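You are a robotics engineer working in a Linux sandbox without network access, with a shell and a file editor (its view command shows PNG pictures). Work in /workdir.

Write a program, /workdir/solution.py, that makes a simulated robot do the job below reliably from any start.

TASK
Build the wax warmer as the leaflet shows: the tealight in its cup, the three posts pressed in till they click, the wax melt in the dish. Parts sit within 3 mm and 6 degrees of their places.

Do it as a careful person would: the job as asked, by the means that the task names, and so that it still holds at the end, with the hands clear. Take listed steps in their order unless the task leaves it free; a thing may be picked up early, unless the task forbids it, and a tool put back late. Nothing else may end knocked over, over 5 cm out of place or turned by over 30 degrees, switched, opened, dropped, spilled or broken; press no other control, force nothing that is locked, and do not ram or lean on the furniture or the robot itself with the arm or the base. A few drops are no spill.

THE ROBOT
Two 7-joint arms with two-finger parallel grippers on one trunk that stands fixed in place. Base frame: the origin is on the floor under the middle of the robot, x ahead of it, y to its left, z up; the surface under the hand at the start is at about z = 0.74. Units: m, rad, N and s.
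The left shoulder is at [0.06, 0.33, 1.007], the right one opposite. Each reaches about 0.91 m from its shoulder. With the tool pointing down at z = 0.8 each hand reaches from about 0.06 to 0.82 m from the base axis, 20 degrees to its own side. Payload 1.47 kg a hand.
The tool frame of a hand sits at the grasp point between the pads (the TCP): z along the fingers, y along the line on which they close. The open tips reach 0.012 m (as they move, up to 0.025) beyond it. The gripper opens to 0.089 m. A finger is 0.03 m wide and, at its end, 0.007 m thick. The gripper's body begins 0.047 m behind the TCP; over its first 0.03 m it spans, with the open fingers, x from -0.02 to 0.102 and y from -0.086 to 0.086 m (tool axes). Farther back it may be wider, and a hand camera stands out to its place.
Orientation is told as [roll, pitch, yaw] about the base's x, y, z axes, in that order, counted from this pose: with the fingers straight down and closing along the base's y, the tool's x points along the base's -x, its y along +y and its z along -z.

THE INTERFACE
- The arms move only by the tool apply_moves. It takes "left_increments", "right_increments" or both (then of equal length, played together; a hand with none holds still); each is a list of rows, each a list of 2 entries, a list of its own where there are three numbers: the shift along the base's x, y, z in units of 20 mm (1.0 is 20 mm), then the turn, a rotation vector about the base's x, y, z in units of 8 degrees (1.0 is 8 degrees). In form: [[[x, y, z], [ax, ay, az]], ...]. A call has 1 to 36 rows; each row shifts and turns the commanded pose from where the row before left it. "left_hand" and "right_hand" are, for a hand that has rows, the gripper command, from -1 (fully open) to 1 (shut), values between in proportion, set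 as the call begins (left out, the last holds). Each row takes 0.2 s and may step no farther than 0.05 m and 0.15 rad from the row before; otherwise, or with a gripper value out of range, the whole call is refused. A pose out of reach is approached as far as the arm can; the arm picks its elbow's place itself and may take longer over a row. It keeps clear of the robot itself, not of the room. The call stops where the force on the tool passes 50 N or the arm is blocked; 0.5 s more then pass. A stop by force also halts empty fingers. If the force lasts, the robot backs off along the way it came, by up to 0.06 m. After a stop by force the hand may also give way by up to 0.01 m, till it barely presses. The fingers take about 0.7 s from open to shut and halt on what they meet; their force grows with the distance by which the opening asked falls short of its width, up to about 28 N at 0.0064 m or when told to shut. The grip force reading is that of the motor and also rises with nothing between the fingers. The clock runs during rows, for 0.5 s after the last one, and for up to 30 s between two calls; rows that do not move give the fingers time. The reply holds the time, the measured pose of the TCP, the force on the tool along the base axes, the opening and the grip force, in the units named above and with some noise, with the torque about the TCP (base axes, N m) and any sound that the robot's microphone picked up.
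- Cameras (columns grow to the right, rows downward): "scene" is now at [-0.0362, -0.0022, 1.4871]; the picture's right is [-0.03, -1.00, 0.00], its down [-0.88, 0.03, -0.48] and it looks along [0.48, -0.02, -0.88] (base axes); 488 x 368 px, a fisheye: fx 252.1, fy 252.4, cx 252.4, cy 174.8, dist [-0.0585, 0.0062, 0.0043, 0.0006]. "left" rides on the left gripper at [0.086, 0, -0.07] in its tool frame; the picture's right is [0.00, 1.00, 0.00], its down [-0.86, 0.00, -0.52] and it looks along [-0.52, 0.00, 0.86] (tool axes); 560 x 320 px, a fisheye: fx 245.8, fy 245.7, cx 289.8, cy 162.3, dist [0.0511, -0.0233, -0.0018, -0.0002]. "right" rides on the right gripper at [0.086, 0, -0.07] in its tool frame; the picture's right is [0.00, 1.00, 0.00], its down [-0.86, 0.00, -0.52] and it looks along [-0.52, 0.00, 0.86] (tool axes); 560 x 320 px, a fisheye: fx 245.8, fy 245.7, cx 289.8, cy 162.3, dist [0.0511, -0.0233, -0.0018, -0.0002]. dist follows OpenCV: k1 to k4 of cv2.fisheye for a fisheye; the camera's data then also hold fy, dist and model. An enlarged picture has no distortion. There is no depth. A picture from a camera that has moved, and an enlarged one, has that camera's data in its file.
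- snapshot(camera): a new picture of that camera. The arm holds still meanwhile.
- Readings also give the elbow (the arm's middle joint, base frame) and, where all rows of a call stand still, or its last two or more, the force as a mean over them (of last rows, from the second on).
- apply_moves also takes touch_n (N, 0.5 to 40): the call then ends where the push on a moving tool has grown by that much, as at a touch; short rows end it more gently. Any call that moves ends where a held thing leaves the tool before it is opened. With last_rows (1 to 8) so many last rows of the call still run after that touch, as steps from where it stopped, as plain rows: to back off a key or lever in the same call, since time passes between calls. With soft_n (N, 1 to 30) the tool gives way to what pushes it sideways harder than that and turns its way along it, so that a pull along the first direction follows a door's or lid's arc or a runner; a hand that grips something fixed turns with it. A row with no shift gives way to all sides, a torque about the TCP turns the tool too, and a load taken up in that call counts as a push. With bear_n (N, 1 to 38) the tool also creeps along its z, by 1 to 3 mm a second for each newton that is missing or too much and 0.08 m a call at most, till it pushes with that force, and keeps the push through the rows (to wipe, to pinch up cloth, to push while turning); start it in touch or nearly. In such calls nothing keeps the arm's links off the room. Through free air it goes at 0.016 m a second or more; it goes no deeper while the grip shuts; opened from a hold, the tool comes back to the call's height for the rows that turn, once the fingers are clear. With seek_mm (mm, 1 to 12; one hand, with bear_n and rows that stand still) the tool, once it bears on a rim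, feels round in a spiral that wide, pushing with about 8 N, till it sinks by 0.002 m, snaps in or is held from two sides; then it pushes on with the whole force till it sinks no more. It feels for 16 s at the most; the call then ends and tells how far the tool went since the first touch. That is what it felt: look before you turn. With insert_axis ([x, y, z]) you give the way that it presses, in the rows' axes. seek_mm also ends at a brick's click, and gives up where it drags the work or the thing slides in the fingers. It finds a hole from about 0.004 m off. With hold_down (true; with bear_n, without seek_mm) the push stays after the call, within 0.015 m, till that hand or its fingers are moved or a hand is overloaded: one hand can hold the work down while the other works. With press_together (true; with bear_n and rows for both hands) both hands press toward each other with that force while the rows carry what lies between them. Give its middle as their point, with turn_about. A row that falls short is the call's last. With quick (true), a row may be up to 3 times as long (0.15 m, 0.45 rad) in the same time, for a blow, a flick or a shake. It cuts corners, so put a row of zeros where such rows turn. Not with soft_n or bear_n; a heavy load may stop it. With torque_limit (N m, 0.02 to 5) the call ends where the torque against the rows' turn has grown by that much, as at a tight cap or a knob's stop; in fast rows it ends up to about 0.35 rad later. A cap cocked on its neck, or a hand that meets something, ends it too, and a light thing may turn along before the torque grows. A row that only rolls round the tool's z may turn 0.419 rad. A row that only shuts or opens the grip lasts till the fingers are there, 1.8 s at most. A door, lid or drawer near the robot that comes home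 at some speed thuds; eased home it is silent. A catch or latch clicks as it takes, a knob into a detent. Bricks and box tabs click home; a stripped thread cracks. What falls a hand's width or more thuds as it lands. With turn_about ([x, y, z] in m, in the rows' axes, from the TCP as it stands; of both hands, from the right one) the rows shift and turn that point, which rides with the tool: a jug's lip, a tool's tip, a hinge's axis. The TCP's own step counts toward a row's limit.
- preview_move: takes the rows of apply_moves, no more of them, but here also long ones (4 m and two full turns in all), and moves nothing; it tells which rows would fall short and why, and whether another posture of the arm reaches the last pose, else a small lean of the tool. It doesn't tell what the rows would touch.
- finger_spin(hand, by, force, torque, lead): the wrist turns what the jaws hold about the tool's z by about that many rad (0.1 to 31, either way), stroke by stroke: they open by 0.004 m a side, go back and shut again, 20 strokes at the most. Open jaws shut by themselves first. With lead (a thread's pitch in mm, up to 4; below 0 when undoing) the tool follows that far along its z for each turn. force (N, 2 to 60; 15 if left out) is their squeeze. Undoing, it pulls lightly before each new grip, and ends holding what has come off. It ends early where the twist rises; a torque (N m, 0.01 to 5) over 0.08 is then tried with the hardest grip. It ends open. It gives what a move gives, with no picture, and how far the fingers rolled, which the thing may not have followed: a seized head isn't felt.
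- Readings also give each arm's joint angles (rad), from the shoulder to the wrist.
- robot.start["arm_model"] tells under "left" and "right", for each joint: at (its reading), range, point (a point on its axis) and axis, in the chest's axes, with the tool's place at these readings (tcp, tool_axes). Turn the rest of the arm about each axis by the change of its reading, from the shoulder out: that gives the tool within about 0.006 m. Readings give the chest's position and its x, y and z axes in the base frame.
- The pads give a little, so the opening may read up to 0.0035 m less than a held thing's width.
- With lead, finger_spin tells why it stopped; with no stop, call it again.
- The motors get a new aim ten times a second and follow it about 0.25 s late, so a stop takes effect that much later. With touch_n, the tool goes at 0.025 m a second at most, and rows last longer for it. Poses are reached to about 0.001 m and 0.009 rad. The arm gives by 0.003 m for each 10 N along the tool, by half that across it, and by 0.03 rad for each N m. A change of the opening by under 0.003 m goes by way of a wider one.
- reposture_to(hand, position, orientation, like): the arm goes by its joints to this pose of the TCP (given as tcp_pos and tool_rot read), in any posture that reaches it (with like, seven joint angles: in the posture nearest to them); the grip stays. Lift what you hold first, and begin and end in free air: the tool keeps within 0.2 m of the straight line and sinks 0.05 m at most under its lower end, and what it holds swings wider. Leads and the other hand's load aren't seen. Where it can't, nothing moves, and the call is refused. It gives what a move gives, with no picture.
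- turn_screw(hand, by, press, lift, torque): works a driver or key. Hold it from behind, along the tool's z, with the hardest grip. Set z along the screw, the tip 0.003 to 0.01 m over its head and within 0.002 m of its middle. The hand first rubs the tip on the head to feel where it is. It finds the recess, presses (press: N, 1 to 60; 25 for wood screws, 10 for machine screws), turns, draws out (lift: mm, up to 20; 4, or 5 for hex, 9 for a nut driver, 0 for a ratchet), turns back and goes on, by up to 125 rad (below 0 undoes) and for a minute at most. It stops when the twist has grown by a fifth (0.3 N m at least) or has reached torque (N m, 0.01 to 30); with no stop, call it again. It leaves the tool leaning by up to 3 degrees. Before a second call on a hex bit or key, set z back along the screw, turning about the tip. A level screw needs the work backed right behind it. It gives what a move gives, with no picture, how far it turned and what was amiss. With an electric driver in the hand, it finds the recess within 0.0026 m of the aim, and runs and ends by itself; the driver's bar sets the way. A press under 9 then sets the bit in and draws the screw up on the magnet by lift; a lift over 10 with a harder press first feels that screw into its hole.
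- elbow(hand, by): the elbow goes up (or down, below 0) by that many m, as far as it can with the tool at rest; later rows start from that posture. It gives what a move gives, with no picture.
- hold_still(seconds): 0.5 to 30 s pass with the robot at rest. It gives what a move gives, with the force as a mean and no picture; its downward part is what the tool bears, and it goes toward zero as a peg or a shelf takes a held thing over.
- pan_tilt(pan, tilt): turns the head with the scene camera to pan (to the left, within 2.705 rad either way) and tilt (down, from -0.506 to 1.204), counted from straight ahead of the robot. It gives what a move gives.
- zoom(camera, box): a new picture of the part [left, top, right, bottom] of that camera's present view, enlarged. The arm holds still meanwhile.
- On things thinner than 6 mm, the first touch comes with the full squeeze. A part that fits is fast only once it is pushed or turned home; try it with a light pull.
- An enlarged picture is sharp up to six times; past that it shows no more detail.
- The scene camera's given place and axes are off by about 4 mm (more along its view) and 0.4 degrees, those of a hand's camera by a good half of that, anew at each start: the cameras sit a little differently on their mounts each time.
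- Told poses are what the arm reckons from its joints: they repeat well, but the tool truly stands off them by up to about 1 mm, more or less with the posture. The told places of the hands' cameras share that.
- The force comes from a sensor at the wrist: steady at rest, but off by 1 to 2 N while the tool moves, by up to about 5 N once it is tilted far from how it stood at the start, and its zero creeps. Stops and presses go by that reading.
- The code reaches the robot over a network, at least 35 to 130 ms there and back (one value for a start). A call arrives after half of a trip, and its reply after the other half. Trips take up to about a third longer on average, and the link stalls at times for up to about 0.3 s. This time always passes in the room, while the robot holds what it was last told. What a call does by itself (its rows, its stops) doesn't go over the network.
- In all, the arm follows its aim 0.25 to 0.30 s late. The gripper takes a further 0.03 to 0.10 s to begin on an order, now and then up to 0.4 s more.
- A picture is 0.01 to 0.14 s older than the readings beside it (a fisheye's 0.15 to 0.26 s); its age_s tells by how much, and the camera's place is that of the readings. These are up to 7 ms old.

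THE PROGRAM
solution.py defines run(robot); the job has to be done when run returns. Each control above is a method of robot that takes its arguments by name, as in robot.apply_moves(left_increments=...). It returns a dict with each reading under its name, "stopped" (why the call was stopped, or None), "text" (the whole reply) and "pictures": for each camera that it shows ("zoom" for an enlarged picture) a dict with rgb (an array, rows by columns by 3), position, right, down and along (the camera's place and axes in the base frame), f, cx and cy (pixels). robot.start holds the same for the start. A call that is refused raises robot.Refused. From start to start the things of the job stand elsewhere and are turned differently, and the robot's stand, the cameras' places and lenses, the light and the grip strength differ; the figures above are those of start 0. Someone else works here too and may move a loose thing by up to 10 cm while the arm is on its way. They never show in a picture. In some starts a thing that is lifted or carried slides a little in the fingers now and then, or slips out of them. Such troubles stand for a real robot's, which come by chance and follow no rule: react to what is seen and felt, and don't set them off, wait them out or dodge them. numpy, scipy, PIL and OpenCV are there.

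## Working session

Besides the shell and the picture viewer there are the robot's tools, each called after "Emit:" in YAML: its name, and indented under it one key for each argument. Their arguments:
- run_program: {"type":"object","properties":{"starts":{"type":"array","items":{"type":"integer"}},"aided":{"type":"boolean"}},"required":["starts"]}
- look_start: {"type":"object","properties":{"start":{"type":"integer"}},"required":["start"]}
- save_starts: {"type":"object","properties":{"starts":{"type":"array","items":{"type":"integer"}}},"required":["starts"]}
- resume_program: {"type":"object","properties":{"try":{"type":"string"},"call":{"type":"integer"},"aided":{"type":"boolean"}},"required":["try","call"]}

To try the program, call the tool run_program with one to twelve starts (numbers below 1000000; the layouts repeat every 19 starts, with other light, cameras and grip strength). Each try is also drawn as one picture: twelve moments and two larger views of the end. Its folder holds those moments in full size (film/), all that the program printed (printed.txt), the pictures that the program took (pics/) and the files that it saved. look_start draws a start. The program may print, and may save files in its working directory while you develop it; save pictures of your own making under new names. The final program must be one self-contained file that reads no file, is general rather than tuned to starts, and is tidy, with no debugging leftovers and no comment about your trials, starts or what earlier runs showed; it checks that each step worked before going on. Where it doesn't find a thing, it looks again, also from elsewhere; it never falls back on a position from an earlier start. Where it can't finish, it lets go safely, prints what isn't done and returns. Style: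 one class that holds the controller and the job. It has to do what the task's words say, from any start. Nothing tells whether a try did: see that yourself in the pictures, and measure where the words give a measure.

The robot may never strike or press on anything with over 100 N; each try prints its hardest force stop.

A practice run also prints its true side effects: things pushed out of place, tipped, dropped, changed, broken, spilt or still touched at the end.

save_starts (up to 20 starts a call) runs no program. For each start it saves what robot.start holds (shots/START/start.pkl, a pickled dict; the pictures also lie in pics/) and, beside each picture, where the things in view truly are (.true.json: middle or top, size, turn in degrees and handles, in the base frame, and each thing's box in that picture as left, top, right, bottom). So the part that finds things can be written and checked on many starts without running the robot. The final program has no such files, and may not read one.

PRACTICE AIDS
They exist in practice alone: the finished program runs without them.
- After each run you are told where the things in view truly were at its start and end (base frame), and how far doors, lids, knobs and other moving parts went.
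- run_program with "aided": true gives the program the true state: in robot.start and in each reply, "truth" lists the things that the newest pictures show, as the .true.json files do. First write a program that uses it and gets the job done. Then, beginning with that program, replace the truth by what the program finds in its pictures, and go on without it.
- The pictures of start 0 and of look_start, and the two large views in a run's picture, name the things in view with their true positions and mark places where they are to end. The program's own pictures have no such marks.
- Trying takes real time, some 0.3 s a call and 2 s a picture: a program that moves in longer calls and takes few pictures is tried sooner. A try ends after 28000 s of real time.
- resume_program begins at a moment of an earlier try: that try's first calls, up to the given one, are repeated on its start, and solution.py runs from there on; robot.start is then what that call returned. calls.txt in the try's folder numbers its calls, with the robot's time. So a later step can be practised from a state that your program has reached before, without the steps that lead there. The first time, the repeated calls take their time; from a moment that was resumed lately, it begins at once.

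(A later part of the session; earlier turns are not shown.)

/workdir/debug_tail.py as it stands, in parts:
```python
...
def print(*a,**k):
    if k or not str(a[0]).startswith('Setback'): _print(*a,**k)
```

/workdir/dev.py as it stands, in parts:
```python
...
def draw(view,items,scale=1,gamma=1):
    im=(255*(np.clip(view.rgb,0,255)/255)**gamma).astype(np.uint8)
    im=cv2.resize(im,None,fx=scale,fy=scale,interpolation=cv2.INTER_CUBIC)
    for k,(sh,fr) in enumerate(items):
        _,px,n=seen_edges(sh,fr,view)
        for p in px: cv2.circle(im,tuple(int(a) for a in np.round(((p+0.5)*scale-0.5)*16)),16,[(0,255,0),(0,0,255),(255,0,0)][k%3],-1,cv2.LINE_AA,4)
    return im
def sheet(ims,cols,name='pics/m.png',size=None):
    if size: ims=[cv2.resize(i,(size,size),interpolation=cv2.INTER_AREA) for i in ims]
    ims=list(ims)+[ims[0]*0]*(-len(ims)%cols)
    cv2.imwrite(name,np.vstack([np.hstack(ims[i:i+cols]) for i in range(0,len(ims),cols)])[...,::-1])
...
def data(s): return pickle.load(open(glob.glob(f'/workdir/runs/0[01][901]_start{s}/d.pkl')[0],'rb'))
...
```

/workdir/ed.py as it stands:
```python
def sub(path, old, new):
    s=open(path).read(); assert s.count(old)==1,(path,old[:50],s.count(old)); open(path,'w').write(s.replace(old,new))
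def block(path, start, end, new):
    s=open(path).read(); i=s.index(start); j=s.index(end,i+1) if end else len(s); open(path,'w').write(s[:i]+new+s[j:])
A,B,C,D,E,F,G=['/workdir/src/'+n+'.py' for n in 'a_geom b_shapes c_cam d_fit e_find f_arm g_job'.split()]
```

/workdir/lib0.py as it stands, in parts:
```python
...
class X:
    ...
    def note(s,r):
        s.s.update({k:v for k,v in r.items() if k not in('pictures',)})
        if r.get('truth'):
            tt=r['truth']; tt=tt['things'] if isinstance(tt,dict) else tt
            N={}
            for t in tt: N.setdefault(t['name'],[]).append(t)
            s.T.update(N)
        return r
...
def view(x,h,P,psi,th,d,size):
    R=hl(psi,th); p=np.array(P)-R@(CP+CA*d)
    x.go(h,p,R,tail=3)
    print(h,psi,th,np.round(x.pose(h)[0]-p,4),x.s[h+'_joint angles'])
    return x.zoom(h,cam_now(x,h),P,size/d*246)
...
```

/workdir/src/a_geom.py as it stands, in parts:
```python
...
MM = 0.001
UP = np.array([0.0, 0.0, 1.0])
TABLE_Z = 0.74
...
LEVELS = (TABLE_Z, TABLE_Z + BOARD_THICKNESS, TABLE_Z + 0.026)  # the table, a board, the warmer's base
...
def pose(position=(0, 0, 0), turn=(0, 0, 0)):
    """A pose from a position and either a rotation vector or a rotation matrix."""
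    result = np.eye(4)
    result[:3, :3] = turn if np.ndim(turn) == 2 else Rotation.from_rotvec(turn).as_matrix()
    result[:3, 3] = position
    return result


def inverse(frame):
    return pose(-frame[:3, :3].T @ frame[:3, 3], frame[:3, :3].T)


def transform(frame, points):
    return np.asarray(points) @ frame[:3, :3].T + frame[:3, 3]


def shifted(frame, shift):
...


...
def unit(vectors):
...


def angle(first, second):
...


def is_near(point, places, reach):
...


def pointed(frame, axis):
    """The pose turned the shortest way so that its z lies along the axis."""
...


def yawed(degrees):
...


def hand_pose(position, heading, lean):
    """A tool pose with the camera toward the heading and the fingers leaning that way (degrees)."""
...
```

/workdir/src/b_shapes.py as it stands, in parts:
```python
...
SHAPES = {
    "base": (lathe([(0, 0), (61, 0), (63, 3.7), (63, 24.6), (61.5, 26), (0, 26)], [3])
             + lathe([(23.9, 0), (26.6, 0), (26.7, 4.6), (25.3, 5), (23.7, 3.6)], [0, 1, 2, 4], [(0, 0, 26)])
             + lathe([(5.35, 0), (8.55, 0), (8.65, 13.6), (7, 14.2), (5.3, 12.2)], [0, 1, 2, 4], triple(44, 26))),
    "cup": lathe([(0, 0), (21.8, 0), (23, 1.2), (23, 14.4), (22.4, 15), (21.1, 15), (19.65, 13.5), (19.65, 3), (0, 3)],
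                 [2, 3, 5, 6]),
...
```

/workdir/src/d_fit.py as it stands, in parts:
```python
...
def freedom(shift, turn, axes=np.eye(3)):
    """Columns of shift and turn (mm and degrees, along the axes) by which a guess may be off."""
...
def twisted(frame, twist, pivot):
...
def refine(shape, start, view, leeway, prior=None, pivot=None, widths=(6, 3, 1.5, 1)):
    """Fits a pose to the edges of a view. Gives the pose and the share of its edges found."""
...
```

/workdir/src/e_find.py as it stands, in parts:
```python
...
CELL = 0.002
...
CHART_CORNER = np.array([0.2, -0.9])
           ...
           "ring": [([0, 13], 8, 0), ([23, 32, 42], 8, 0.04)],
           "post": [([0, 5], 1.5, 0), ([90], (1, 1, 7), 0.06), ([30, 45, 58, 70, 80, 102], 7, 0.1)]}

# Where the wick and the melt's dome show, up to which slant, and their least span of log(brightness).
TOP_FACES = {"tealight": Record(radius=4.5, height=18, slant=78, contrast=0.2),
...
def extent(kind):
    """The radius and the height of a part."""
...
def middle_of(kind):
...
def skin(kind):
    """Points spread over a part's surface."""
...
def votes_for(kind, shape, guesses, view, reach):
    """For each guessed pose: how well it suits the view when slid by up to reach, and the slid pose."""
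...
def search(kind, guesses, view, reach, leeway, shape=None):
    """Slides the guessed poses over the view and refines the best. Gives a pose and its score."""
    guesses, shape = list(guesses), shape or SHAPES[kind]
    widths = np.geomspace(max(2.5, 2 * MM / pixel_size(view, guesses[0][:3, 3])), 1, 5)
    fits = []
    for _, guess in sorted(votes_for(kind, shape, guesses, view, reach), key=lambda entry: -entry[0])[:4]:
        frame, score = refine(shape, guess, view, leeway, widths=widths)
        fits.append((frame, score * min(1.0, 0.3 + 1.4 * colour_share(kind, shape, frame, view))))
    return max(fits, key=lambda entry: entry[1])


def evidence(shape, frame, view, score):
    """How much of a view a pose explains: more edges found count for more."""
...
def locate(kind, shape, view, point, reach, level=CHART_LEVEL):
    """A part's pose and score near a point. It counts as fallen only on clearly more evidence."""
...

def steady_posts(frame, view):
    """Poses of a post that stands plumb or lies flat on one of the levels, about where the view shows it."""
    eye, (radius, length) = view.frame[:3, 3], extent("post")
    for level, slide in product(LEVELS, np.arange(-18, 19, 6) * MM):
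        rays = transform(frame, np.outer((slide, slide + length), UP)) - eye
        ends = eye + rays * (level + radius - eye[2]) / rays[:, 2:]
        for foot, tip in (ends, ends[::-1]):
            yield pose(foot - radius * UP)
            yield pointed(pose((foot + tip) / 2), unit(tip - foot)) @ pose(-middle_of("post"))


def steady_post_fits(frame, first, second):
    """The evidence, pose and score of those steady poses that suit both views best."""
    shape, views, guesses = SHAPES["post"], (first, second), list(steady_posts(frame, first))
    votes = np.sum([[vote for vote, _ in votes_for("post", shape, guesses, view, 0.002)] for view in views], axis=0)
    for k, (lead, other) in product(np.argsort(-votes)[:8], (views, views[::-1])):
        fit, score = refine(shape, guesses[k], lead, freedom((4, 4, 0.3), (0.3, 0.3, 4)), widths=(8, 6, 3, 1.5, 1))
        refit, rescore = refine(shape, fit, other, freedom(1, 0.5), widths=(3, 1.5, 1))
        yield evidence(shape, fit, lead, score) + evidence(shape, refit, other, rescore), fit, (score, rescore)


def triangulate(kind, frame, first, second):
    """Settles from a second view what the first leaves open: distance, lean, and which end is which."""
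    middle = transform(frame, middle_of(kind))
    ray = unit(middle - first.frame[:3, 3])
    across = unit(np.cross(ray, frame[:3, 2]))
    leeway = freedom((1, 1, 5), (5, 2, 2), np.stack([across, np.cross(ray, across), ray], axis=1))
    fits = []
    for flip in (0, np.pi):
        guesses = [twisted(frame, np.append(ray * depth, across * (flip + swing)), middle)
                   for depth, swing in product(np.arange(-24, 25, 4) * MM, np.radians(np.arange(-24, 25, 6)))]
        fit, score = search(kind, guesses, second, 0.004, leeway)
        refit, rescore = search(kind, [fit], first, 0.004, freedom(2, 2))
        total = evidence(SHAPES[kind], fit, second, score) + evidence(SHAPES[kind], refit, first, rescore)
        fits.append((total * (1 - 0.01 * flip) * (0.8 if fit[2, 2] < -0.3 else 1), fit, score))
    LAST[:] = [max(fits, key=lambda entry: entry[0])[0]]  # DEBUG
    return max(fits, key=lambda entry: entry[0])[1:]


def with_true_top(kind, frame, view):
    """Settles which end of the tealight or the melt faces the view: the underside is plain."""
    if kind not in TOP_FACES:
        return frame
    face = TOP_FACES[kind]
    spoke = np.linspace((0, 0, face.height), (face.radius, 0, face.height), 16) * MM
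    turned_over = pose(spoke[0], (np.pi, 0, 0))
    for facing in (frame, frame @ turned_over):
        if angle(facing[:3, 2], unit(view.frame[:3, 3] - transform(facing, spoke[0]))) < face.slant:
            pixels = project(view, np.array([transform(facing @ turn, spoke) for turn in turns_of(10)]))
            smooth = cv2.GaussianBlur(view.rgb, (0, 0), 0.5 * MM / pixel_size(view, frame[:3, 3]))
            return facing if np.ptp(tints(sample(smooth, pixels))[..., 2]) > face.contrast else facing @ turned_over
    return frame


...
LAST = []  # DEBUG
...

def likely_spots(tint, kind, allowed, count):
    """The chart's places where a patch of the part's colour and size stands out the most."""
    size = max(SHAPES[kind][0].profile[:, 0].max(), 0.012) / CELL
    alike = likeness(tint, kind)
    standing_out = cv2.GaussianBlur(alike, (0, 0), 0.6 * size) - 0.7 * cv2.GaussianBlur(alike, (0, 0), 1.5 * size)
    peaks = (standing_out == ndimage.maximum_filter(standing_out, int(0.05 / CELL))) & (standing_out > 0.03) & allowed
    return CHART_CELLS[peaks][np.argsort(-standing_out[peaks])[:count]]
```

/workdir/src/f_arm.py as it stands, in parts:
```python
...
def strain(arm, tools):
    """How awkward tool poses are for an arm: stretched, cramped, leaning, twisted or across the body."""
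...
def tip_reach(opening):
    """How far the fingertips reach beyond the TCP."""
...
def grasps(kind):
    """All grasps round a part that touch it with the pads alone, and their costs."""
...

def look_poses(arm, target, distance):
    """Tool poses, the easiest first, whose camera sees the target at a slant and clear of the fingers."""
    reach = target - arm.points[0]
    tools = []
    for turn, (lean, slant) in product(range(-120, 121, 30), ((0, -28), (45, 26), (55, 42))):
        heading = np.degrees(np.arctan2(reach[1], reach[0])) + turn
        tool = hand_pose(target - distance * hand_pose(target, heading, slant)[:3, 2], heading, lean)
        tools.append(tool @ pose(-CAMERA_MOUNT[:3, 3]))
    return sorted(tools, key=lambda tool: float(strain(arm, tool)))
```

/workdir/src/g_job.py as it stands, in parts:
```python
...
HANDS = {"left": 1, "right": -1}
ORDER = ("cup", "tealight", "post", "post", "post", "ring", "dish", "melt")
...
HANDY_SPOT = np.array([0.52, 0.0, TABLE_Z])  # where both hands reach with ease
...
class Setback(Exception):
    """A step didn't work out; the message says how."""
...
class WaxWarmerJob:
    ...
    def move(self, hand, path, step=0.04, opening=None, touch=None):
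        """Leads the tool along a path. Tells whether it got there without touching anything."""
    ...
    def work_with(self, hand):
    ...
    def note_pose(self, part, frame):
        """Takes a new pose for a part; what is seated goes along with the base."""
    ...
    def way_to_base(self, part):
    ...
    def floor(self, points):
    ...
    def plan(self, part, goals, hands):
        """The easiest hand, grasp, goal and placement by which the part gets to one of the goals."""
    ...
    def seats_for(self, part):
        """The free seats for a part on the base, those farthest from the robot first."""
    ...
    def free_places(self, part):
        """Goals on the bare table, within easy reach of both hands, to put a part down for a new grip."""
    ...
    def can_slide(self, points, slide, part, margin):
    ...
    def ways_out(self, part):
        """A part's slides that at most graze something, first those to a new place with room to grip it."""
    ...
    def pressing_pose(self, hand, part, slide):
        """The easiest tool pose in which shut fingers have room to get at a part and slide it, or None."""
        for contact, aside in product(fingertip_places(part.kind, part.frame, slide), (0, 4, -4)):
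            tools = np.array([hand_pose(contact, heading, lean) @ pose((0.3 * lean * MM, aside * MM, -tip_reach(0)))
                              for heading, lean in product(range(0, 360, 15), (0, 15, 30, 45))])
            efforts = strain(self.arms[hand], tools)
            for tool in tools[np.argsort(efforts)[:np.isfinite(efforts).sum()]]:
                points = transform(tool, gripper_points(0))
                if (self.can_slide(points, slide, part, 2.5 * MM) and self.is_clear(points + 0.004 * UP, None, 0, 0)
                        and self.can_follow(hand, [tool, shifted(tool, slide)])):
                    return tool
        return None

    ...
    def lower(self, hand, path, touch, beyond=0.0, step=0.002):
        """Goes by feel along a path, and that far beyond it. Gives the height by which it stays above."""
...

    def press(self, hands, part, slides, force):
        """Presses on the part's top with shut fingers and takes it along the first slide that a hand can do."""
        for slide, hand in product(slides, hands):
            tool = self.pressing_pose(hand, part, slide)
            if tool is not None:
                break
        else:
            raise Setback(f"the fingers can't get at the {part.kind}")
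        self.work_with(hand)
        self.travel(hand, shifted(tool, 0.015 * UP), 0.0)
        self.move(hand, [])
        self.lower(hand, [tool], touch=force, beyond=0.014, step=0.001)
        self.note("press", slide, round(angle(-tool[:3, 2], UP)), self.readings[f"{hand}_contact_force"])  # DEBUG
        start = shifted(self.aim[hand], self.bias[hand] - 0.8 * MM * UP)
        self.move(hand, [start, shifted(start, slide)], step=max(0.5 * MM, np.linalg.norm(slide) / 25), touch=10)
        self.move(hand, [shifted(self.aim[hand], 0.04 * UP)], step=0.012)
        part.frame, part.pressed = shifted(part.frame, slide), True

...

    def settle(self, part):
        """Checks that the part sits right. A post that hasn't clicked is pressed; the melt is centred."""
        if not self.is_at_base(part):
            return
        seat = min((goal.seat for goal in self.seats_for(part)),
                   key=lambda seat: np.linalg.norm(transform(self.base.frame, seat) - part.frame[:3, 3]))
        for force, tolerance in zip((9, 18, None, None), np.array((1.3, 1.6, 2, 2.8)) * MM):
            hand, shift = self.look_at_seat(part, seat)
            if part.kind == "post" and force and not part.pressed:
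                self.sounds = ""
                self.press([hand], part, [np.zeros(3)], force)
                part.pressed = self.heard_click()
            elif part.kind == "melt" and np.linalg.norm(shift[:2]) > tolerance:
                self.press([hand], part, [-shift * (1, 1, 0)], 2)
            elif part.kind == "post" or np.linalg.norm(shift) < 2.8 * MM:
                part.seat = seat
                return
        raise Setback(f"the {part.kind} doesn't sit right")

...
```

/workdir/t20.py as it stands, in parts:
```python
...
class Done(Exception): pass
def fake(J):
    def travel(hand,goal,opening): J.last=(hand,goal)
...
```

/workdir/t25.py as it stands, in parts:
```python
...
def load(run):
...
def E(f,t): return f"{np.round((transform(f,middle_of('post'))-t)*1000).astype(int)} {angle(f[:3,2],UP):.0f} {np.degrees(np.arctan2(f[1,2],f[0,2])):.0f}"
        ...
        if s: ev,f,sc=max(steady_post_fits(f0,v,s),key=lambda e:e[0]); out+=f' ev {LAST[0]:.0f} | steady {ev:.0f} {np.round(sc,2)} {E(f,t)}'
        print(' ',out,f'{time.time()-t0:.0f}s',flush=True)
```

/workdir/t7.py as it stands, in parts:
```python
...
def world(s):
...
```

View /workdir/pics/m.png

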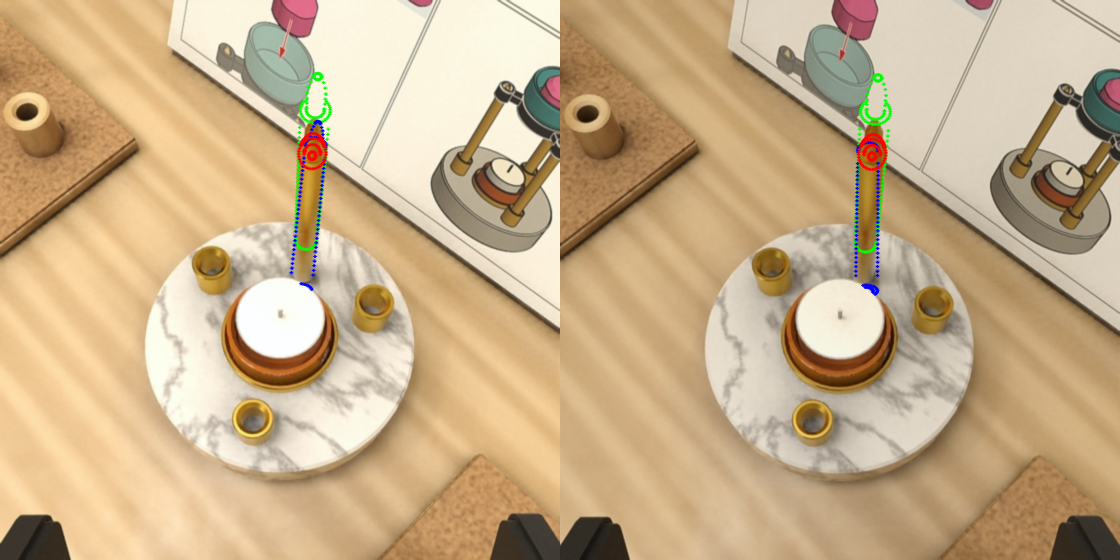

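```bash
cd /workdir && python - <<'E'
from ed import *
sub(E,'''    fits = []
    for _, guess in sorted(votes_for(kind, shape, guesses, view, reach), key=lambda entry: -entry[0])[:4]:
        frame, score''','''    fits, best = [], sorted(votes_for(kind, shape, guesses, view, reach), key=lambda entry: -entry[0])[:4]
    if reach > 0.03:  # a long slide changes the outline, so it is drawn and slid anew
        best = votes_for(kind, shape, [guess for _, guess in best], view, 0.025)
    for _, guess in best:
        frame, score''')
block(E,'def steady_posts(','def with_true_top(','''def steady_posts(frame, view):
    """Poses of a post that stands plumb or lies flat on one of the levels, about where the view shows it."""
    eye, (radius, length) = view.frame[:3, 3], extent("post")
    for level, slide in product(LEVELS, np.arange(-18, 19, 6) * MM):
        rays = transform(frame, np.outer((slide, slide + length), UP)) - eye
        ends = eye + rays * (level + radius - eye[2]) / rays[:, 2:]
        for foot, tip in (ends, ends[::-1]):
            yield pose(foot - radius * UP)
            yield pointed(pose((foot + tip) / 2), unit(tip - foot)) @ pose(-middle_of("post"))


def steady_post_fits(guesses, views):
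    """The evidence, pose and score of those steady poses that suit two views best."""
    shape = SHAPES["post"]
    votes = np.sum([[vote for vote, _ in votes_for("post", shape, guesses, view, 0.003)] for view in views], axis=0)
    for k, (lead, other) in product(np.argsort(-votes)[:16], (views, views[::-1])):
        fit, score = refine(shape, guesses[k], lead, freedom((4, 4, 0.3), (0.3, 0.3, 4)), widths=(8, 6, 3, 1.5, 1))
        refit, rescore = refine(shape, fit, other, freedom(1, 0.5), widths=(5, 3, 1.5, 1))
        yield evidence(shape, fit, lead, score) + evidence(shape, refit, other, rescore), fit, (score + rescore) / 2


def triangulate(kind, frame, first, second):
    """Settles from a second view what the first leaves open: distance, lean, and which end is which."""
    middle = transform(frame, middle_of(kind))
    ray = unit(middle - first.frame[:3, 3])
    across = unit(np.cross(ray, frame[:3, 2]))
    leeway = freedom((1, 1, 5), (5, 2, 2), np.stack([across, np.cross(ray, across), ray], axis=1))
    fits = []
    for flip in (0, np.pi):
        guesses = [twisted(frame, np.append(ray * depth, across * (flip + swing)), middle)
                   for depth, swing in product(np.arange(-24, 25, 4) * MM, np.radians(np.arange(-24, 25, 6)))]
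        fit, score = search(kind, guesses, second, 0.004, leeway)
        refit, rescore = search(kind, [fit], first, 0.004, freedom(2, 2))
        total = evidence(SHAPES[kind], fit, second, score) + evidence(SHAPES[kind], refit, first, rescore)
        fits.append((total * (1 - 0.01 * flip) * (0.8 if fit[2, 2] < -0.3 else 1), fit, score))
    LAST[:] = [round(max(fits, key=lambda entry: entry[0])[0])]  # DEBUG
    if kind == "post":
        guesses = [*steady_posts(frame, first), *steady_posts(max(fits, key=lambda entry: entry[0])[1], second)]
        fits += [(1.4 * total, fit, score) for total, fit, score in steady_post_fits(guesses, (first, second))]
        LAST.append(round(max(fits[2:], key=lambda entry: entry[0])[0] / 1.4))  # DEBUG
    return max(fits, key=lambda entry: entry[0])[1:]


''')
s=open('t25.py').read()
import re
s=re.sub(r"        if s: ev,f,sc=max.*\n","        out+=str(LAST)\n",s)
open('t25.py','w').write(s)
E
python t25.py 246 250 > o1 2>&1 & cd /workdir; python t25.py 253 251 > o2 2>&1; wait; cat o1 o2
```

```text
039_start246
  c105 first 0.61 [-2 -9  5] 90 -93 | second 0.54 [ 2 12  0] 90 87[65, 58] 6s
  c117 first 0.42 [-3  5  8] 90 -93 | second 0.56 [ 1 -3  0] 90 -93[57, 61] 4s
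  c132 first 0.57 [-3 -8  4] 90 -94 | second 0.55 [ 1 13  0] 90 86[70, 65] 6s
  c144 first 0.61 [0 0 1] 90 -94 | second 0.63 [0 0 0] 90 -94[69, 59] 4s
  c156 first 0.63 [0 0 2] 90 -94 | second 0.63 [1 0 0] 90 -94[72, 62] 5s
  c168 first 0.62 [0 0 2] 90 -94 | second 0.63 [1 0 0] 90 -94[69, 60] 6s
  c180 first 0.60 [0 0 2] 90 -94 | second 0.63 [1 0 0] 90 -94[72, 60] 4s
  c192 first 0.60 [0 0 2] 90 -94 | second 0.63 [1 0 0] 90 -94[59, 59] 4s
039_start250
  c115 first 0.51 [ 0 -2 -1] 90 -89 | second 0.62 [ 0 -2  0] 90 -89[103, 98] 5s
  c119 first 0.60 [-1 -1  1] 91 -89 | second 0.63 [-1 -1  0] 90 -89[105, 103] 5s
  c127 first 0.33 [-1  3  6] 90 -90 | second 0.54 [-1  0  0] 90 -89[55, 78] 4s
  c135 first 0.33 [0 1 4] 91 -91 | second 0.55 [-1  0  0] 90 -89[60, 80] 5s
  c143 first 0.32 [-1  3  6] 90 -91 | second 0.55 [0 0 0] 90 -89[51, 79] 5s
  c157 first 0.31 [-2  3  6] 90 -91 | second 0.55 [-1  0  0] 90 -89[41, 81] 5s
  c216 first 0.31 [-1  3  6] 90 -91 | second 0.55 [0 0 0] 90 -89[48, 81] 4s
039_start253
  c109 first 0.41 [ 2  0 -1] 90 -96 | second 0.57 [ 3 -1 -7] 82 -98[75, 46] 5s
  c123 first 0.39 [ 1  0 -1] 90 -96 | second 0.51 [1 0 0] 90 -96[65, 68] 5s
  c145 first 0.30 [1 4 6] 90 -98 | second 0.54 [1 0 0] 90 -96[55, 76] 5s
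  c157 first 0.43 [-1  0 -1] 90 -95 | second 0.53 [-2  0  0] 90 -95[69, 72] 5s
  c173 first 0.38 [-1  0 -1] 91 -96 | second 0.52 [-1  0  0] 90 -96[77, 71] 5s
  c181 first 0.27 [-1  4  6] 90 -99 | second 0.54 [-1  0  0] 90 -96[25, 76] 5s
  c235 first 0.42 [-1  0 -1] 91 -96 | second 0.52 [-1  0  0] 90 -96[81, 71] 5s
  c253 first 0.41 [-3  5  5] 89 -96 | second 0.54 [-1  0  0] 90 -96[69, 77] 5s
039_start251
  c101 first 0.49 [ 1 -1  0] 1 -27 | second 0.51 [ 0 -1  1] 0 178[59, 77] 8s
  c164 first 0.50 [ 0 -4  3] 1 157 | second 0.50 [ 0 -1  0] 0 171[58, 75] 7s
  c229 first 0.51 [ 2 -1 -1] 0 -38 | second 0.51 [ 1 -1  0] 0 -171[60, 77] 7s
  c265 first 0.17 [ 9 12 -9] 49 -121 | second 0.56 [ 1 -1  1] 0 -167[13, 69] 6s
  c300 first 0.49 [ 1 -2  0] 1 -13 | second 0.52 [ 0 -1  0] 0 -180[64, 80] 7s
  c347 first 0.50 [ 1 -1  0] 0 -39 | second 0.52 [ 1 -1  0] 0 173[64, 81] 5s
  c412 first 0.50 [ 1 -1  0] 0 -48 | second 0.52 [ 1 -2  0] 0 -75[64, 79] 6s
```

```bash
cd /workdir && python - <<'E'
from ed import *
block(E,'def steady_posts(','def triangulate(','''def steady_posts(frame, view, level):
    """Poses of a post that stands plumb or lies flat on a level, about where the view shows it."""
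    eye, (radius, length) = view.frame[:3, 3], extent("post")
    for slide in np.arange(-18, 19, 6) * MM:
        rays = transform(frame, np.outer((slide, slide + length), UP)) - eye
        ends = eye + rays * (level + radius - eye[2]) / rays[:, 2:]
        for foot, tip in (ends, ends[::-1]):
            yield pose(foot - radius * UP)
            yield pointed(pose((foot + tip) / 2), unit(tip - foot)) @ pose(-middle_of("post"))


def steady_post_fits(frames, views, level):
    """The evidence, pose and score of the steady poses on a level that suit two sightings of a post best."""
    shape, guesses = SHAPES["post"], [guess for seen in zip(frames, views) for guess in steady_posts(*seen, level)]
    votes = np.sum([[vote for vote, _ in votes_for("post", shape, guesses, view, 0.003)] for view in views], axis=0)
    for k, (lead, other) in product(np.argsort(-votes)[:10], (views, views[::-1])):
        fit, score = refine(shape, guesses[k], lead, freedom((4, 4, 0.3), (0.3, 0.3, 4)), widths=(8, 6, 3, 1.5, 1))
        refit, rescore = refine(shape, fit, other, freedom(1, 0.5), widths=(5, 3, 1.5, 1))
        yield evidence(shape, fit, lead, score) + evidence(shape, refit, other, rescore), fit, (score + rescore) / 2


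''')
sub(E,'''        guesses = [*steady_posts(frame, first), *steady_posts(max(fits, key=lambda entry: entry[0])[1], second)]
        fits += [(1.4 * total, fit, score) for total, fit, score in steady_post_fits(guesses, (first, second))]
''','''        sightings = (frame, max(fits, key=lambda entry: entry[0])[1]), (first, second)
        fits += [(1.4 * total, *rest) for level in LEVELS for total, *rest in steady_post_fits(*sightings, level)]
''')
E
cat > t26.py <<'E'
from t25 import *
ims=[]
for c,v,s,t,tilt in load('039_start246'):
    if c not in(105,132): continue
    ray=v.frame[:3,:3]@np.append((280-v.centre)/v.focal,1); point=v.frame[:3,3]+ray*(0.745-v.frame[2,3])/ray[2]
    f0,sc=locate('post',SHAPES['post'],v,point,0.03); f,sc=triangulate('post',f0,v,s)
    for e,g,sc in sorted(steady_post_fits((f0,f0),(v,s),0.74),key=lambda e:-e[0])[:8]: print(c,round(e),round(sc,2),E(g,t))
    ims+=[draw(w,[(SHAPES['post'],f)]) for w in(v,s)]
sheet(ims[:2],2)
E
python t26.py > o1 & cd /workdir; N=3 python t25.py 253 251 > o2; wait; cat o1 o2
```

```text
105 58 0.54 [ 2 12  0] 90 87
105 58 0.54 [ 2 12  0] 90 87
105 55 0.64 [1 0 0] 90 -93
105 55 0.64 [1 0 0] 90 -93
105 55 0.64 [1 0 0] 90 -93
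105 55 0.64 [1 0 0] 90 -93
105 55 0.64 [1 0 0] 90 -93
105 44 0.59 [ 0 -5  0] 90 -93
132 65 0.55 [ 1 13  0] 90 86
132 65 0.55 [ 1 13  0] 90 86
132 65 0.55 [ 1 13  0] 90 86
132 63 0.63 [0 1 0] 90 -94
132 63 0.63 [0 1 0] 90 -94
132 63 0.63 [0 1 0] 90 -94
132 63 0.63 [0 1 0] 90 -94
132 62 0.63 [0 1 0] 90 -94
039_start253
  c109 first 0.41 [ 2  0 -1] 90 -96 | second 0.57 [ 3 -1 -7] 82 -98[75, 46] 8s
  c123 first 0.39 [ 1  0 -1] 90 -96 | second 0.51 [1 0 0] 90 -96[65, 68] 7s
  c145 first 0.30 [1 4 6] 90 -98 | second 0.54 [1 0 0] 90 -96[55, 76] 7s
039_start251
  c101 first 0.49 [ 1 -1  0] 1 -27 | second 0.51 [ 0 -1  1] 0 178[59, 77] 8s
  c164 first 0.50 [ 0 -4  3] 1 157 | second 0.50 [ 0 -1  0] 0 171[58, 75] 12s
  c229 first 0.51 [ 2 -1 -1] 0 -38 | second 0.51 [ 1 -1  0] 0 -171[60, 77] 10s
```

View /workdir/pics/m.png

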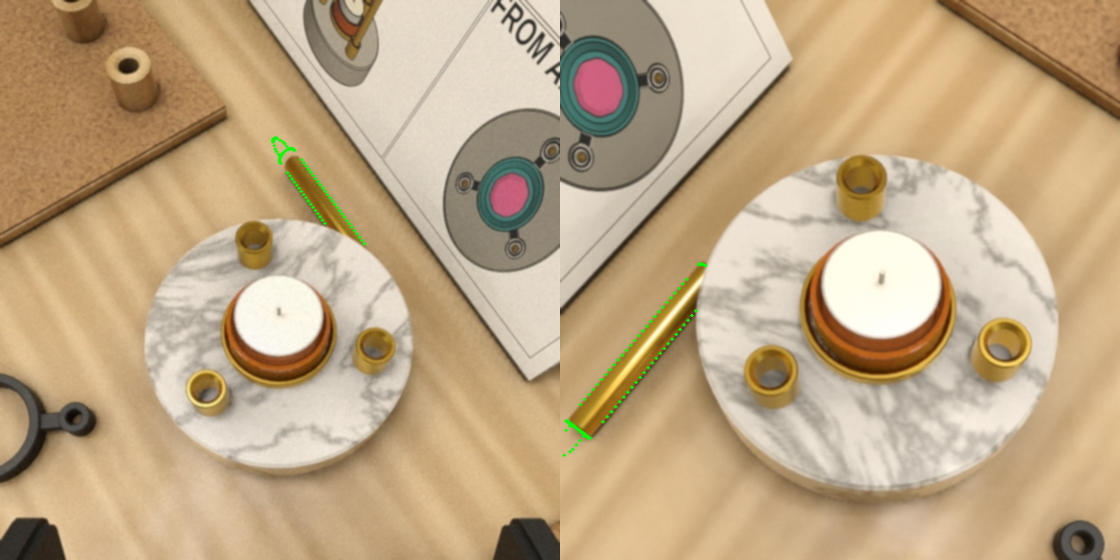

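```bash
cd /workdir && python - <<'E'
from ed import *
block(E,'def steady_post_fits(','def triangulate(','''def steady_post_fit(frames, views, level):
    """The evidence, pose and score of the steady pose on a level that suits two sightings of a post best."""
    shape, guesses = SHAPES["post"], [guess for seen in zip(frames, views) for guess in steady_posts(*seen, level)]
    votes = np.sum([[vote for vote, _ in votes_for("post", shape, guesses, view, 0.002)] for view in views], axis=0)
    fits = []
    for k, (lead, other) in product(np.argsort(-votes)[:10], (views, views[::-1])):
        fit, score = refine(shape, guesses[k], lead, freedom((4, 4, 0.3), (0.3, 0.3, 4)), widths=(8, 6, 3, 1.5, 1))
        refit, rescore = refine(shape, fit, other, freedom(1, 0.5), widths=(3, 1.5, 1))
        total = evidence(shape, fit, lead, score) + evidence(shape, refit, other, rescore)
        fits.append((STEADY_BONUS * total, fit, (score + rescore) / 2))
    return max(fits, key=lambda entry: entry[0] * entry[2] ** 2)


''')
sub(E,'''        fits += [(1.4 * total, *rest) for level in LEVELS for total, *rest in steady_post_fits(*sightings, level)]
''','''        fits += [steady_post_fit(*sightings, level) for level in LEVELS]
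''')
sub(E,'''# Where the wick''','''STEADY_BONUS = 1.4  # how much more evidence it takes to believe that a post is propped up

# Where the wick''')
sub(E,'''7, 0.1)]}

STEADY''','''7, 0.1)]}
STEADY''')
E
python t25.py 246 250 > o1 2>&1 & cd /workdir; python t25.py 253 251 > o2 2>&1; wait; cat o1 o2
```

```text
039_start246
  c105 first 0.61 [-2 -9  5] 90 -93 | second 0.64 [1 0 0] 90 -93[65, 55] 8s
  c117 first 0.42 [-3  5  8] 90 -93 | second 0.56 [ 1 -3  0] 90 -93[57, 61] 7s
  c132 first 0.57 [-3 -8  4] 90 -94 | second 0.55 [ 1 13  0] 90 86[70, 64] 8s
  c144 first 0.61 [0 0 1] 90 -94 | second 0.63 [0 0 0] 90 -94[69, 59] 7s
  c156 first 0.63 [0 0 2] 90 -94 | second 0.73 [ 2  3 -5] 86 -97[72, 34] 5s
  c168 first 0.62 [0 0 2] 90 -94 | second 0.63 [1 0 0] 90 -94[69, 60] 6s
  c180 first 0.60 [0 0 2] 90 -94 | second 0.63 [1 0 0] 90 -94[72, 60] 7s
  c192 first 0.60 [0 0 2] 90 -94 | second 0.49 [ 2 12  0] 90 86[59, 56] 8s
039_start250
  c115 first 0.51 [ 0 -2 -1] 90 -89 | second 0.62 [ 0 -2  0] 90 -89[103, 98] 7s
  c119 first 0.60 [-1 -1  1] 91 -89 | second 0.63 [-1 -1  0] 90 -89[105, 103] 8s
  c127 first 0.33 [-1  3  6] 90 -90 | second 0.54 [-1  0  0] 90 -89[55, 78] 8s
  c135 first 0.33 [0 1 4] 91 -91 | second 0.55 [-1  0  0] 90 -89[60, 80] 7s
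  c143 first 0.32 [-1  3  6] 90 -91 | second 0.55 [0 0 0] 90 -89[51, 79] 7s
  c157 first 0.31 [-2  3  6] 90 -91 | second 0.55 [-1  0  0] 90 -89[41, 81] 10s
  c216 first 0.31 [-1  3  6] 90 -91 | second 0.55 [0 0 0] 90 -89[48, 81] 8s
039_start253
  c109 first 0.41 [ 2  0 -1] 90 -96 | second 0.51 [2 0 0] 90 -96[75, 69] 7s
  c123 first 0.39 [ 1  0 -1] 90 -96 | second 0.51 [1 0 0] 90 -96[65, 68] 7s
  c145 first 0.30 [1 4 6] 90 -98 | second 0.54 [1 0 0] 90 -96[55, 76] 8s
  c157 first 0.43 [-1  0 -1] 90 -95 | second 0.53 [-2  0  0] 90 -95[69, 72] 7s
  c173 first 0.38 [-1  0 -1] 91 -96 | second 0.52 [-1  0  0] 90 -96[77, 71] 7s
  c181 first 0.27 [-1  4  6] 90 -99 | second 0.54 [-1  0  0] 90 -96[25, 76] 7s
  c235 first 0.42 [-1  0 -1] 91 -96 | second 0.52 [-1  0  0] 90 -96[81, 71] 7s
  c253 first 0.41 [-3  5  5] 89 -96 | second 0.54 [-1  0  0] 90 -96[69, 77] 8s
039_start251
  c101 first 0.49 [ 1 -1  0] 1 -27 | second 0.51 [ 0 -1  0] 0 174[59, 77] 10s
  c164 first 0.50 [ 0 -4  3] 1 157 | second 0.50 [ 0 -1  0] 0 173[58, 75] 10s
  c229 first 0.51 [ 2 -1 -1] 0 -38 | second 0.51 [ 1 -1  0] 0 -171[60, 77] 8s
  c265 first 0.17 [ 9 12 -9] 49 -121 | second 0.55 [ 1 -1  0] 0 -168[13, 69] 9s
  c300 first 0.49 [ 1 -2  0] 1 -13 | second 0.52 [ 0 -1  0] 0 -178[64, 80] 11s
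  c347 first 0.50 [ 1 -1  0] 0 -39 | second 0.52 [ 1 -1  0] 0 173[64, 81] 12s
  c412 first 0.50 [ 1 -1  0] 0 -48 | second 0.52 [ 1 -1  0] 0 -176[64, 80] 10s
```

```bash
cd /workdir && python - <<'E'
from ed import *
sub(E,'np.argsort(-votes)[:10], (views','np.argsort(-votes)[:20], (views')
sub(E,'''def likely_spots(''','''def cut_back(heights, frames):
    """The relief with its slopes moved back to where posts that lay at these poses would just touch them."""
    free = np.ones(heights.shape, np.uint8)
    for frame in frames:
        ends = (transform(frame, np.outer((0, 2), middle_of("post")))[:, :2] - CHART_CORNER) / CELL
        cv2.polylines(free, [np.int32(ends[:, ::-1] + 0.5)], False, 0)
    slopes = TABLE_Z + 2 * np.maximum(CELL * ndimage.distance_transform_edt(free) - 0.003, 0)
    return np.where(heights > TABLE_Z + 0.015, np.minimum(heights, slopes), heights)


def likely_spots(''')
sub(F,'''def look_poses(''','''def fingertip_poses(contact, aside):
    """Tool poses that put the lowest edge of the shut fingers on a point, leaning over a short or a long side."""
    for heading, lean in product(range(0, 360, 15), (0, 15, 30, 45)):
        tool = hand_pose(contact, heading, lean) @ pose((0, aside, -tip_reach(0)))
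        yield tool @ pose((0.3 * lean * MM, 0, 0))
        yield from (tool @ pose((6 * MM, 0, 0)) @ yawed(spin) for spin in (90, -90) if lean)


def look_poses(''')
sub(G,'''            tools = np.array([hand_pose(contact, heading, lean) @ pose((0.3 * lean * MM, aside * MM, -tip_reach(0)))
                              for heading, lean in product(range(0, 360, 15), (0, 15, 30, 45))])
''','''            tools = np.array(list(fingertip_poses(contact, aside * MM)))
''')
E
cat > t27.py <<'E'
import sys; sys.argv=sys.argv[:1]+['0']
from t20 import *
def leaf(s):
    for f in glob.glob(f'shots/{s}/pics/*.true.json'):
        d=json.load(open(f)); L=d if isinstance(d,list) else d.get('things',d)
        for t in L:
            if 'leaflet' in t['name']: return t
    for t in data(s)['T'].get('wax warmer leaflet',[]): return t
if __name__=='__main__':
  for s in range(19):
    J=world(s); t=leaf(s)
    F=pose((*t['centre'][:2],0.74))@yawed(t['yaw']+90)@pose((-0.0965,0,0))
    out=[]
    for y in (-0.19,-0.1,0,0.1,0.19):
        xs=np.arange(-0.03,0.05,0.001); h=J.floor(transform(F,np.c_[xs,xs*0+y,xs*0]))-0.74
        out.append(round(xs[np.argmax(h>0.015)]*1000))
    print(s,F[:2,3],t['yaw'],out)
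  for s,p in((250,(0.794,0.001,0.745)),(253,(0.796,-0.003,0.745)),(213,(0.816,-0.043,0.745))):
    t=leaf(s%19); F=pose((*t['centre'][:2],0.74))@yawed(t['yaw']+90)@pose((-0.0965,0,0)); print(transform(inverse(F),p))
E
python t27.py
```

```text
Traceback (most recent call last):
  File "/workdir/t27.py", line 12, in <module>
    F=pose((*t['centre'][:2],0.74))@yawed(t['yaw']+90)@pose((-0.0965,0,0))
             ~^^^^^^^^^^
TypeError: 'NoneType' object is not subscriptable
```

```bash
cd /workdir && sed -i 's/    J=world(s); t=leaf(s)$/    J=world(s); t=leaf(s)\n    if t is None: continue/; s/    t=leaf(s%19); F=/    t=leaf(s%19)\n    if t: F=/' t27.py && python t27.py
```

```text
2 [0.7605 0.1483] -89.0 [4, 1, 1, 11, 14]
5 [ 0.7067 -0.0313] -94.0 [2, -4, -3, -2, 0]
15 [0.7177 0.0827] -94.0 [1, -1, 0, -1, 1]
```

```bash
cd /workdir && python - <<'E'
from ed import *
block(E,'def cut_back(','def likely_spots(','''def cut_back(heights, post):
    """The relief with its slopes moved back to where a post that lies at this pose would just touch them."""
    free = np.ones(heights.shape, np.uint8)
    ends = (transform(post, np.outer((0, 2), middle_of("post")))[:, :2] - CHART_CORNER) / CELL
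    cv2.polylines(free, [np.int32(ends[:, ::-1] + 0.5)], False, 0)
    slopes = TABLE_Z + 2 * np.maximum(CELL * ndimage.distance_transform_edt(free) - 0.004, 0)
    return np.where(heights > TABLE_Z + 0.015, np.minimum(heights, slopes), heights)


''')
block(G,'    def press(self','    def settle(','''    def press(self, hands, part, slides, force, strokes=1):
        """Presses on the part's top with shut fingers and takes it along the first slide that a hand can do."""
        for slide, hand in product(slides, hands):
            tool = self.pressing_pose(hand, part, slide)
            if tool is not None:
                break
        else:
            raise Setback(f"the fingers can't get at the {part.kind}")
        self.work_with(hand)
        for _ in range(strokes):
            self.travel(hand, shifted(tool, 0.015 * UP), 0.0)
            self.move(hand, [])
            self.lower(hand, [tool], touch=force, beyond=0.014, step=0.001)
            self.note("press", slide, "lean", round(angle(-tool[:3, 2], UP)), "y", tool[:3, 1], "tip", transform(tool, UP * tip_reach(0)) - self.middle(part), "dz", round((self.tool(hand)[2, 3] + self.bias[hand][2] - tool[2, 3]) / MM, 1), self.readings[f"{hand}_contact_force"])  # DEBUG
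            start = shifted(self.aim[hand], self.bias[hand] - 0.8 * MM * UP)
            self.move(hand, [start, shifted(start, slide)], step=max(0.5 * MM, np.linalg.norm(slide) / 25), touch=10)
            self.move(hand, [shifted(self.aim[hand], 0.04 * UP)], step=0.012)
            self.note("stroke", part=part)  # DEBUG
        part.frame, part.pressed = shifted(part.frame, slide), True

    def work_loose(self, hands, part):
        """Slides a part that can't be gripped where it lies. A post may roll only a little with each stroke."""
        if part.kind == "post":
            self.relief = cut_back(self.relief, part.frame)
        part.stuck_at.append(self.middle(part))
        self.press(hands, part, self.ways_out(part), force=3, strokes=3 if part.kind == "post" else 1)
        part.stuck_at.append(self.middle(part))

''')
E
cat > t23.py <<'E'
import sys; sys.argv=sys.argv[:1]+['0']
from t20 import *
for s,c,a,nseat in ((250,(0.794,0.001),-89,0),(253,(0.796,-0.003),-96,0),(246,(0.786,0.016),-94,0),(213,(0.816,-0.043),-58,0),(213,(0.836,-0.043),-85,2),(246,(0.818,0.05),-95,2),(5,(0.704,-0.03),-94,1)):
    J=world(s%19); fake(J); J.parts.sort(key=lambda p:(ORDER.index(p.kind),J.way_to_base(p)))
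    for p in J.parts[:2+nseat]: p.seat=J.seats_for(p)[0].seat
    J.note_pose(J.base,J.base.frame); part=J.parts[2+nseat]; t0=time.time()
    part.frame=pointed(pose((*c,0.745)),yawed(a)[:3,0])@pose(-middle_of('post'))
    pl=J.plan(part,J.seats_for(part),list(HANDS)) or J.plan(part,J.free_places(part),list(HANDS))
    J.relief=cut_back(J.relief,part.frame)
    W=J.ways_out(part); print(s,'plan',pl is not None,[tuple((w[:2]*1000).round().tolist()) for w in W][:6],f'{time.time()-t0:.0f}s')
    for w in W[:3]:
        for h in HANDS:
            t=J.pressing_pose(h,part,w)
            if t is not None:
                print('  ',w.round(3),h,'tip',((transform(t,UP*tip_reach(0))-J.middle(part))*1000).round(),'z',t[:3,2].round(2),'y',t[:3,1].round(2),f'{time.time()-t0:.0f}s'); break
E
python t23.py
```

```text
250 plan False [(-40.0, -1.0), (-20.0, -0.0), (-9.0, 39.0), (-8.0, -39.0), (-4.0, 19.0), (-4.0, -20.0)] 1s
   [-0.04  -0.001  0.   ] left tip [ 6. 34. 15.] z [ 0.61  0.35 -0.71] y [ 0.5  -0.87  0.  ] 3s
   [-0.02 -0.    0.  ] left tip [5. 5. 8.] z [ 0.5  -0.   -0.87] y [-0.87 -0.   -0.5 ] 3s
   [-0.009  0.039  0.   ] left tip [5. 5. 8.] z [ 0.5  -0.   -0.87] y [-0.87 -0.   -0.5 ] 4s
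253 plan False [(-40.0, 4.0), (-20.0, 2.0), (-12.0, -38.0), (-6.0, -19.0), (-4.0, 40.0), (-2.0, 20.0)] 1s
   [-0.04   0.004  0.   ] left tip [6. 5. 8.] z [ 0.5  -0.   -0.87] y [-0.87 -0.   -0.5 ] 2s
   [-0.02   0.002  0.   ] left tip [6. 5. 8.] z [ 0.5  -0.   -0.87] y [-0.87 -0.   -0.5 ] 2s
   [-0.012 -0.038  0.   ] left tip [6. 5. 8.] z [ 0.5  -0.   -0.87] y [-0.87 -0.   -0.5 ] 3s
246 plan False [(-11.0, -38.0), (-6.0, -19.0), (-3.0, -40.0), (-1.0, -20.0), (-3.0, 20.0), (-6.0, 40.0)] 1s
   [-0.011 -0.038  0.   ] left tip [11. 49.  4.] z [ 0.35 -0.35 -0.87] y [-0.71 -0.71  0.  ] 1s
   [-0.006 -0.019  0.   ] left tip [14. 55.  4.] z [ 0.5  -0.   -0.87] y [-0. -1.  0.] 1s
   [-0.003 -0.04   0.   ] left tip [ 9. 50.  4.] z [ 0.35 -0.35 -0.87] y [-0.71 -0.71  0.  ] 1s
213 plan True [(-34.0, -21.0), (-14.0, 14.0), (-17.0, -11.0), (-11.0, 17.0), (-7.0, 19.0), (7.0, -19.0)] 0s
   [-0.034 -0.021  0.   ] left tip [ 5. 24.  4.] z [ 0.35 -0.35 -0.87] y [-0.71 -0.71  0.  ] 1s
   [-0.014  0.014  0.   ] left tip [4. 1. 9.] z [ 0.43 -0.25 -0.87] y [-0.5  -0.87  0.  ] 1s
   [-0.017 -0.011  0.   ] left tip [ 5. 24.  4.] z [ 0.35 -0.35 -0.87] y [-0.71 -0.71  0.  ] 1s
213 plan False [(-40.0, -3.0), (-20.0, -2.0), (-12.0, 38.0), (-6.0, 70.0), (-6.0, 19.0), (-9.0, 100.0)] 1s
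   [-0.04  -0.003  0.   ] left tip [ 2. 29. 15.] z [ 0.35 -0.61 -0.71] y [-0.87 -0.5   0.  ] 2s
   [-0.02  -0.002  0.   ] left tip [ 2. 29. 15.] z [ 0.35 -0.61 -0.71] y [-0.87 -0.5   0.  ] 3s
   [-0.012  0.038  0.   ] left tip [-2. 27. 15.] z [ 0.35 -0.61 -0.71] y [-0.87 -0.5   0.  ] 4s
246 plan False [(-40.0, 3.0), (-20.0, 2.0), (-12.0, -38.0), (-6.0, -70.0), (-9.0, -100.0), (-6.0, -19.0)] 1s
   [-0.04   0.003  0.   ] left tip [ 4. -4. 15.] z [ 0.5  -0.5  -0.71] y [-0.71 -0.71  0.  ] 1s
   [-0.02   0.002  0.   ] left tip [ 4. -4. 15.] z [ 0.5  -0.5  -0.71] y [-0.71 -0.71  0.  ] 2s
   [-0.012 -0.038  0.   ] left tip [ 7. 28. 15.] z [ 0.5  -0.5  -0.71] y [-0.71 -0.71  0.  ] 3s
5 plan False [(-40.0, 3.0), (-20.0, 1.0), (-6.0, 40.0), (-3.0, 20.0), (-6.0, -19.0), (1.0, 20.0)] 1s
   [-0.04   0.003  0.   ] left tip [6. 5. 8.] z [ 0.5  -0.   -0.87] y [-0.87 -0.   -0.5 ] 2s
   [-0.02   0.001  0.   ] left tip [6. 5. 8.] z [ 0.5  -0.   -0.87] y [-0.87 -0.   -0.5 ] 3s
   [-0.006  0.04   0.   ] left tip [4. 0. 8.] z [ 0.48 -0.13 -0.87] y [ 0.84 -0.22  0.5 ] 3s
```

```bash
cd /workdir && cat > t28.py <<'E'
import sys; sys.argv=sys.argv[:1]+['0']
from t20 import *
for s,c,a,nseat in ((246,(0.786,0.016),-94,0),(246,(0.781,0.017),-93,0),(250,(0.794,0.001),-89,0),(213,(0.836,-0.043),-85,2),(213,(0.846,-0.14),-85,1),(246,(0.818,0.05),-95,2),(246,(0.812,-0.03),-95,0)):
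    J=world(s%19); fake(J); J.parts.sort(key=lambda p:(ORDER.index(p.kind),J.way_to_base(p)))
    for p in J.parts[:2+nseat]: p.seat=J.seats_for(p)[0].seat
    J.note_pose(J.base,J.base.frame); part=J.parts[2+nseat]; t0=time.time(); out=[]
    part.frame=pointed(pose((*c,0.745)),yawed(a)[:3,0])@pose(-middle_of('post'))
    for k in range(9):
        if J.plan(part,J.seats_for(part),list(HANDS)): out.append('S'); break
        if J.plan(part,J.free_places(part),list(HANDS)): out.append('r'); break
        try: J.work_loose(list(HANDS),part); out.append(J.middle(part)[:2].round(3))
        except Setback: out.append('X'); break
    print(s,c,*out,f'{time.time()-t0:.0f}s',flush=True)
E
python t28.py
```

```text
246 (0.786, 0.016) [ 0.775 -0.022] [ 0.776 -0.002] [0.771 0.037] [0.774 0.017] [0.768 0.057] r 9s
246 (0.781, 0.017) [ 0.776 -0.002] [0.77  0.037] r 3s
250 (0.794, 0.001) [0.754 0.   ] [ 0.714 -0.   ] S 4s
213 (0.836, -0.043) [ 0.796 -0.046] [ 0.776 -0.048] [ 0.816 -0.045] [ 0.804 -0.006] [0.793 0.032] [ 0.788 -0.008] [0.782 0.011] [ 0.785 -0.029] [ 0.766 -0.03 ] 9s
213 (0.846, -0.14) X 19s
246 (0.818, 0.05) [0.778 0.053] r 2s
246 (0.812, -0.03) [0.807 0.01 ] [0.787 0.011] [ 0.776 -0.027] [ 0.777 -0.007] [0.772 0.033] [0.775 0.013] [0.77  0.053] r 11s
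```

```bash
cd /workdir && python - <<'E'
from ed import *
block(G,'    def ways_out(self','    def pressing_pose(','''    def ways_out(self, part):
        """A part's slides that at most graze something, first those that lead soonest to room for a grip."""
        def is_free(slide, after=0.0):
            points = transform(part.frame, skin(part.kind)) + 0.003 * UP + after + 0.4 * slide
            return any(self.can_slide(points + aside * MM * np.cross(unit(slide), UP), 0.6 * slide, part, 0.0)
                       for aside in (0, 5, -5, 11, -11))

        @cache
        def grips_at(*shift):
            picks = shifted(part.frame, shift) @ grasps(part.kind)[0]
            picks = picks[np.isfinite([strain(arm, picks) for arm in self.arms.values()]).any(axis=0)]
            return len(list(islice((pick for pick in picks if self.fits(part, pick, 0.011, True)), 12)))

        def drawback(slide):
            end = self.middle(part) + slide
            later = sum(grips_at(*np.round(slide + further, 2)) for further in slides if is_free(further, slide))
            return is_near(end, part.stuck_at, 0.012), -grips_at(*slide), -later, np.linalg.norm(end - HANDY_SPOT)

        turns = (-12, 0, 12, 90, 168, 180, 192, 270) if part.kind == "post" else range(0, 360, 45)
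        slides = [transform(yawed(turn), length * unit(part.frame[:3, 2] * (1, 1, 0)))
                  for turn, length in product(turns, (0.02, 0.04, 0.07, 0.1)) if turn % 180 == 0 or length < 0.05]
        return sorted(filter(is_free, slides), key=drawback)

''')
E
python t28.py
```

```text
246 (0.786, 0.016) [ 0.775 -0.022] [ 0.776 -0.002] [0.771 0.037] [0.774 0.017] [0.768 0.057] r 18s
246 (0.781, 0.017) [ 0.776 -0.002] [0.77  0.037] r 8s
250 (0.794, 0.001) [0.754 0.   ] [ 0.714 -0.   ] S 12s
213 (0.836, -0.043) [ 0.796 -0.046] [ 0.776 -0.048] [ 0.816 -0.045] [ 0.804 -0.006] [0.793 0.032] [ 0.788 -0.008] [0.782 0.011] [ 0.785 -0.029] [ 0.766 -0.03 ] 30s
213 (0.846, -0.14) X 18s
246 (0.818, 0.05) [0.778 0.053] r 3s
246 (0.812, -0.03) [0.807 0.01 ] [0.787 0.011] [ 0.776 -0.027] [ 0.777 -0.007] [0.772 0.033] [0.775 0.013] [0.77  0.053] r 26s
```

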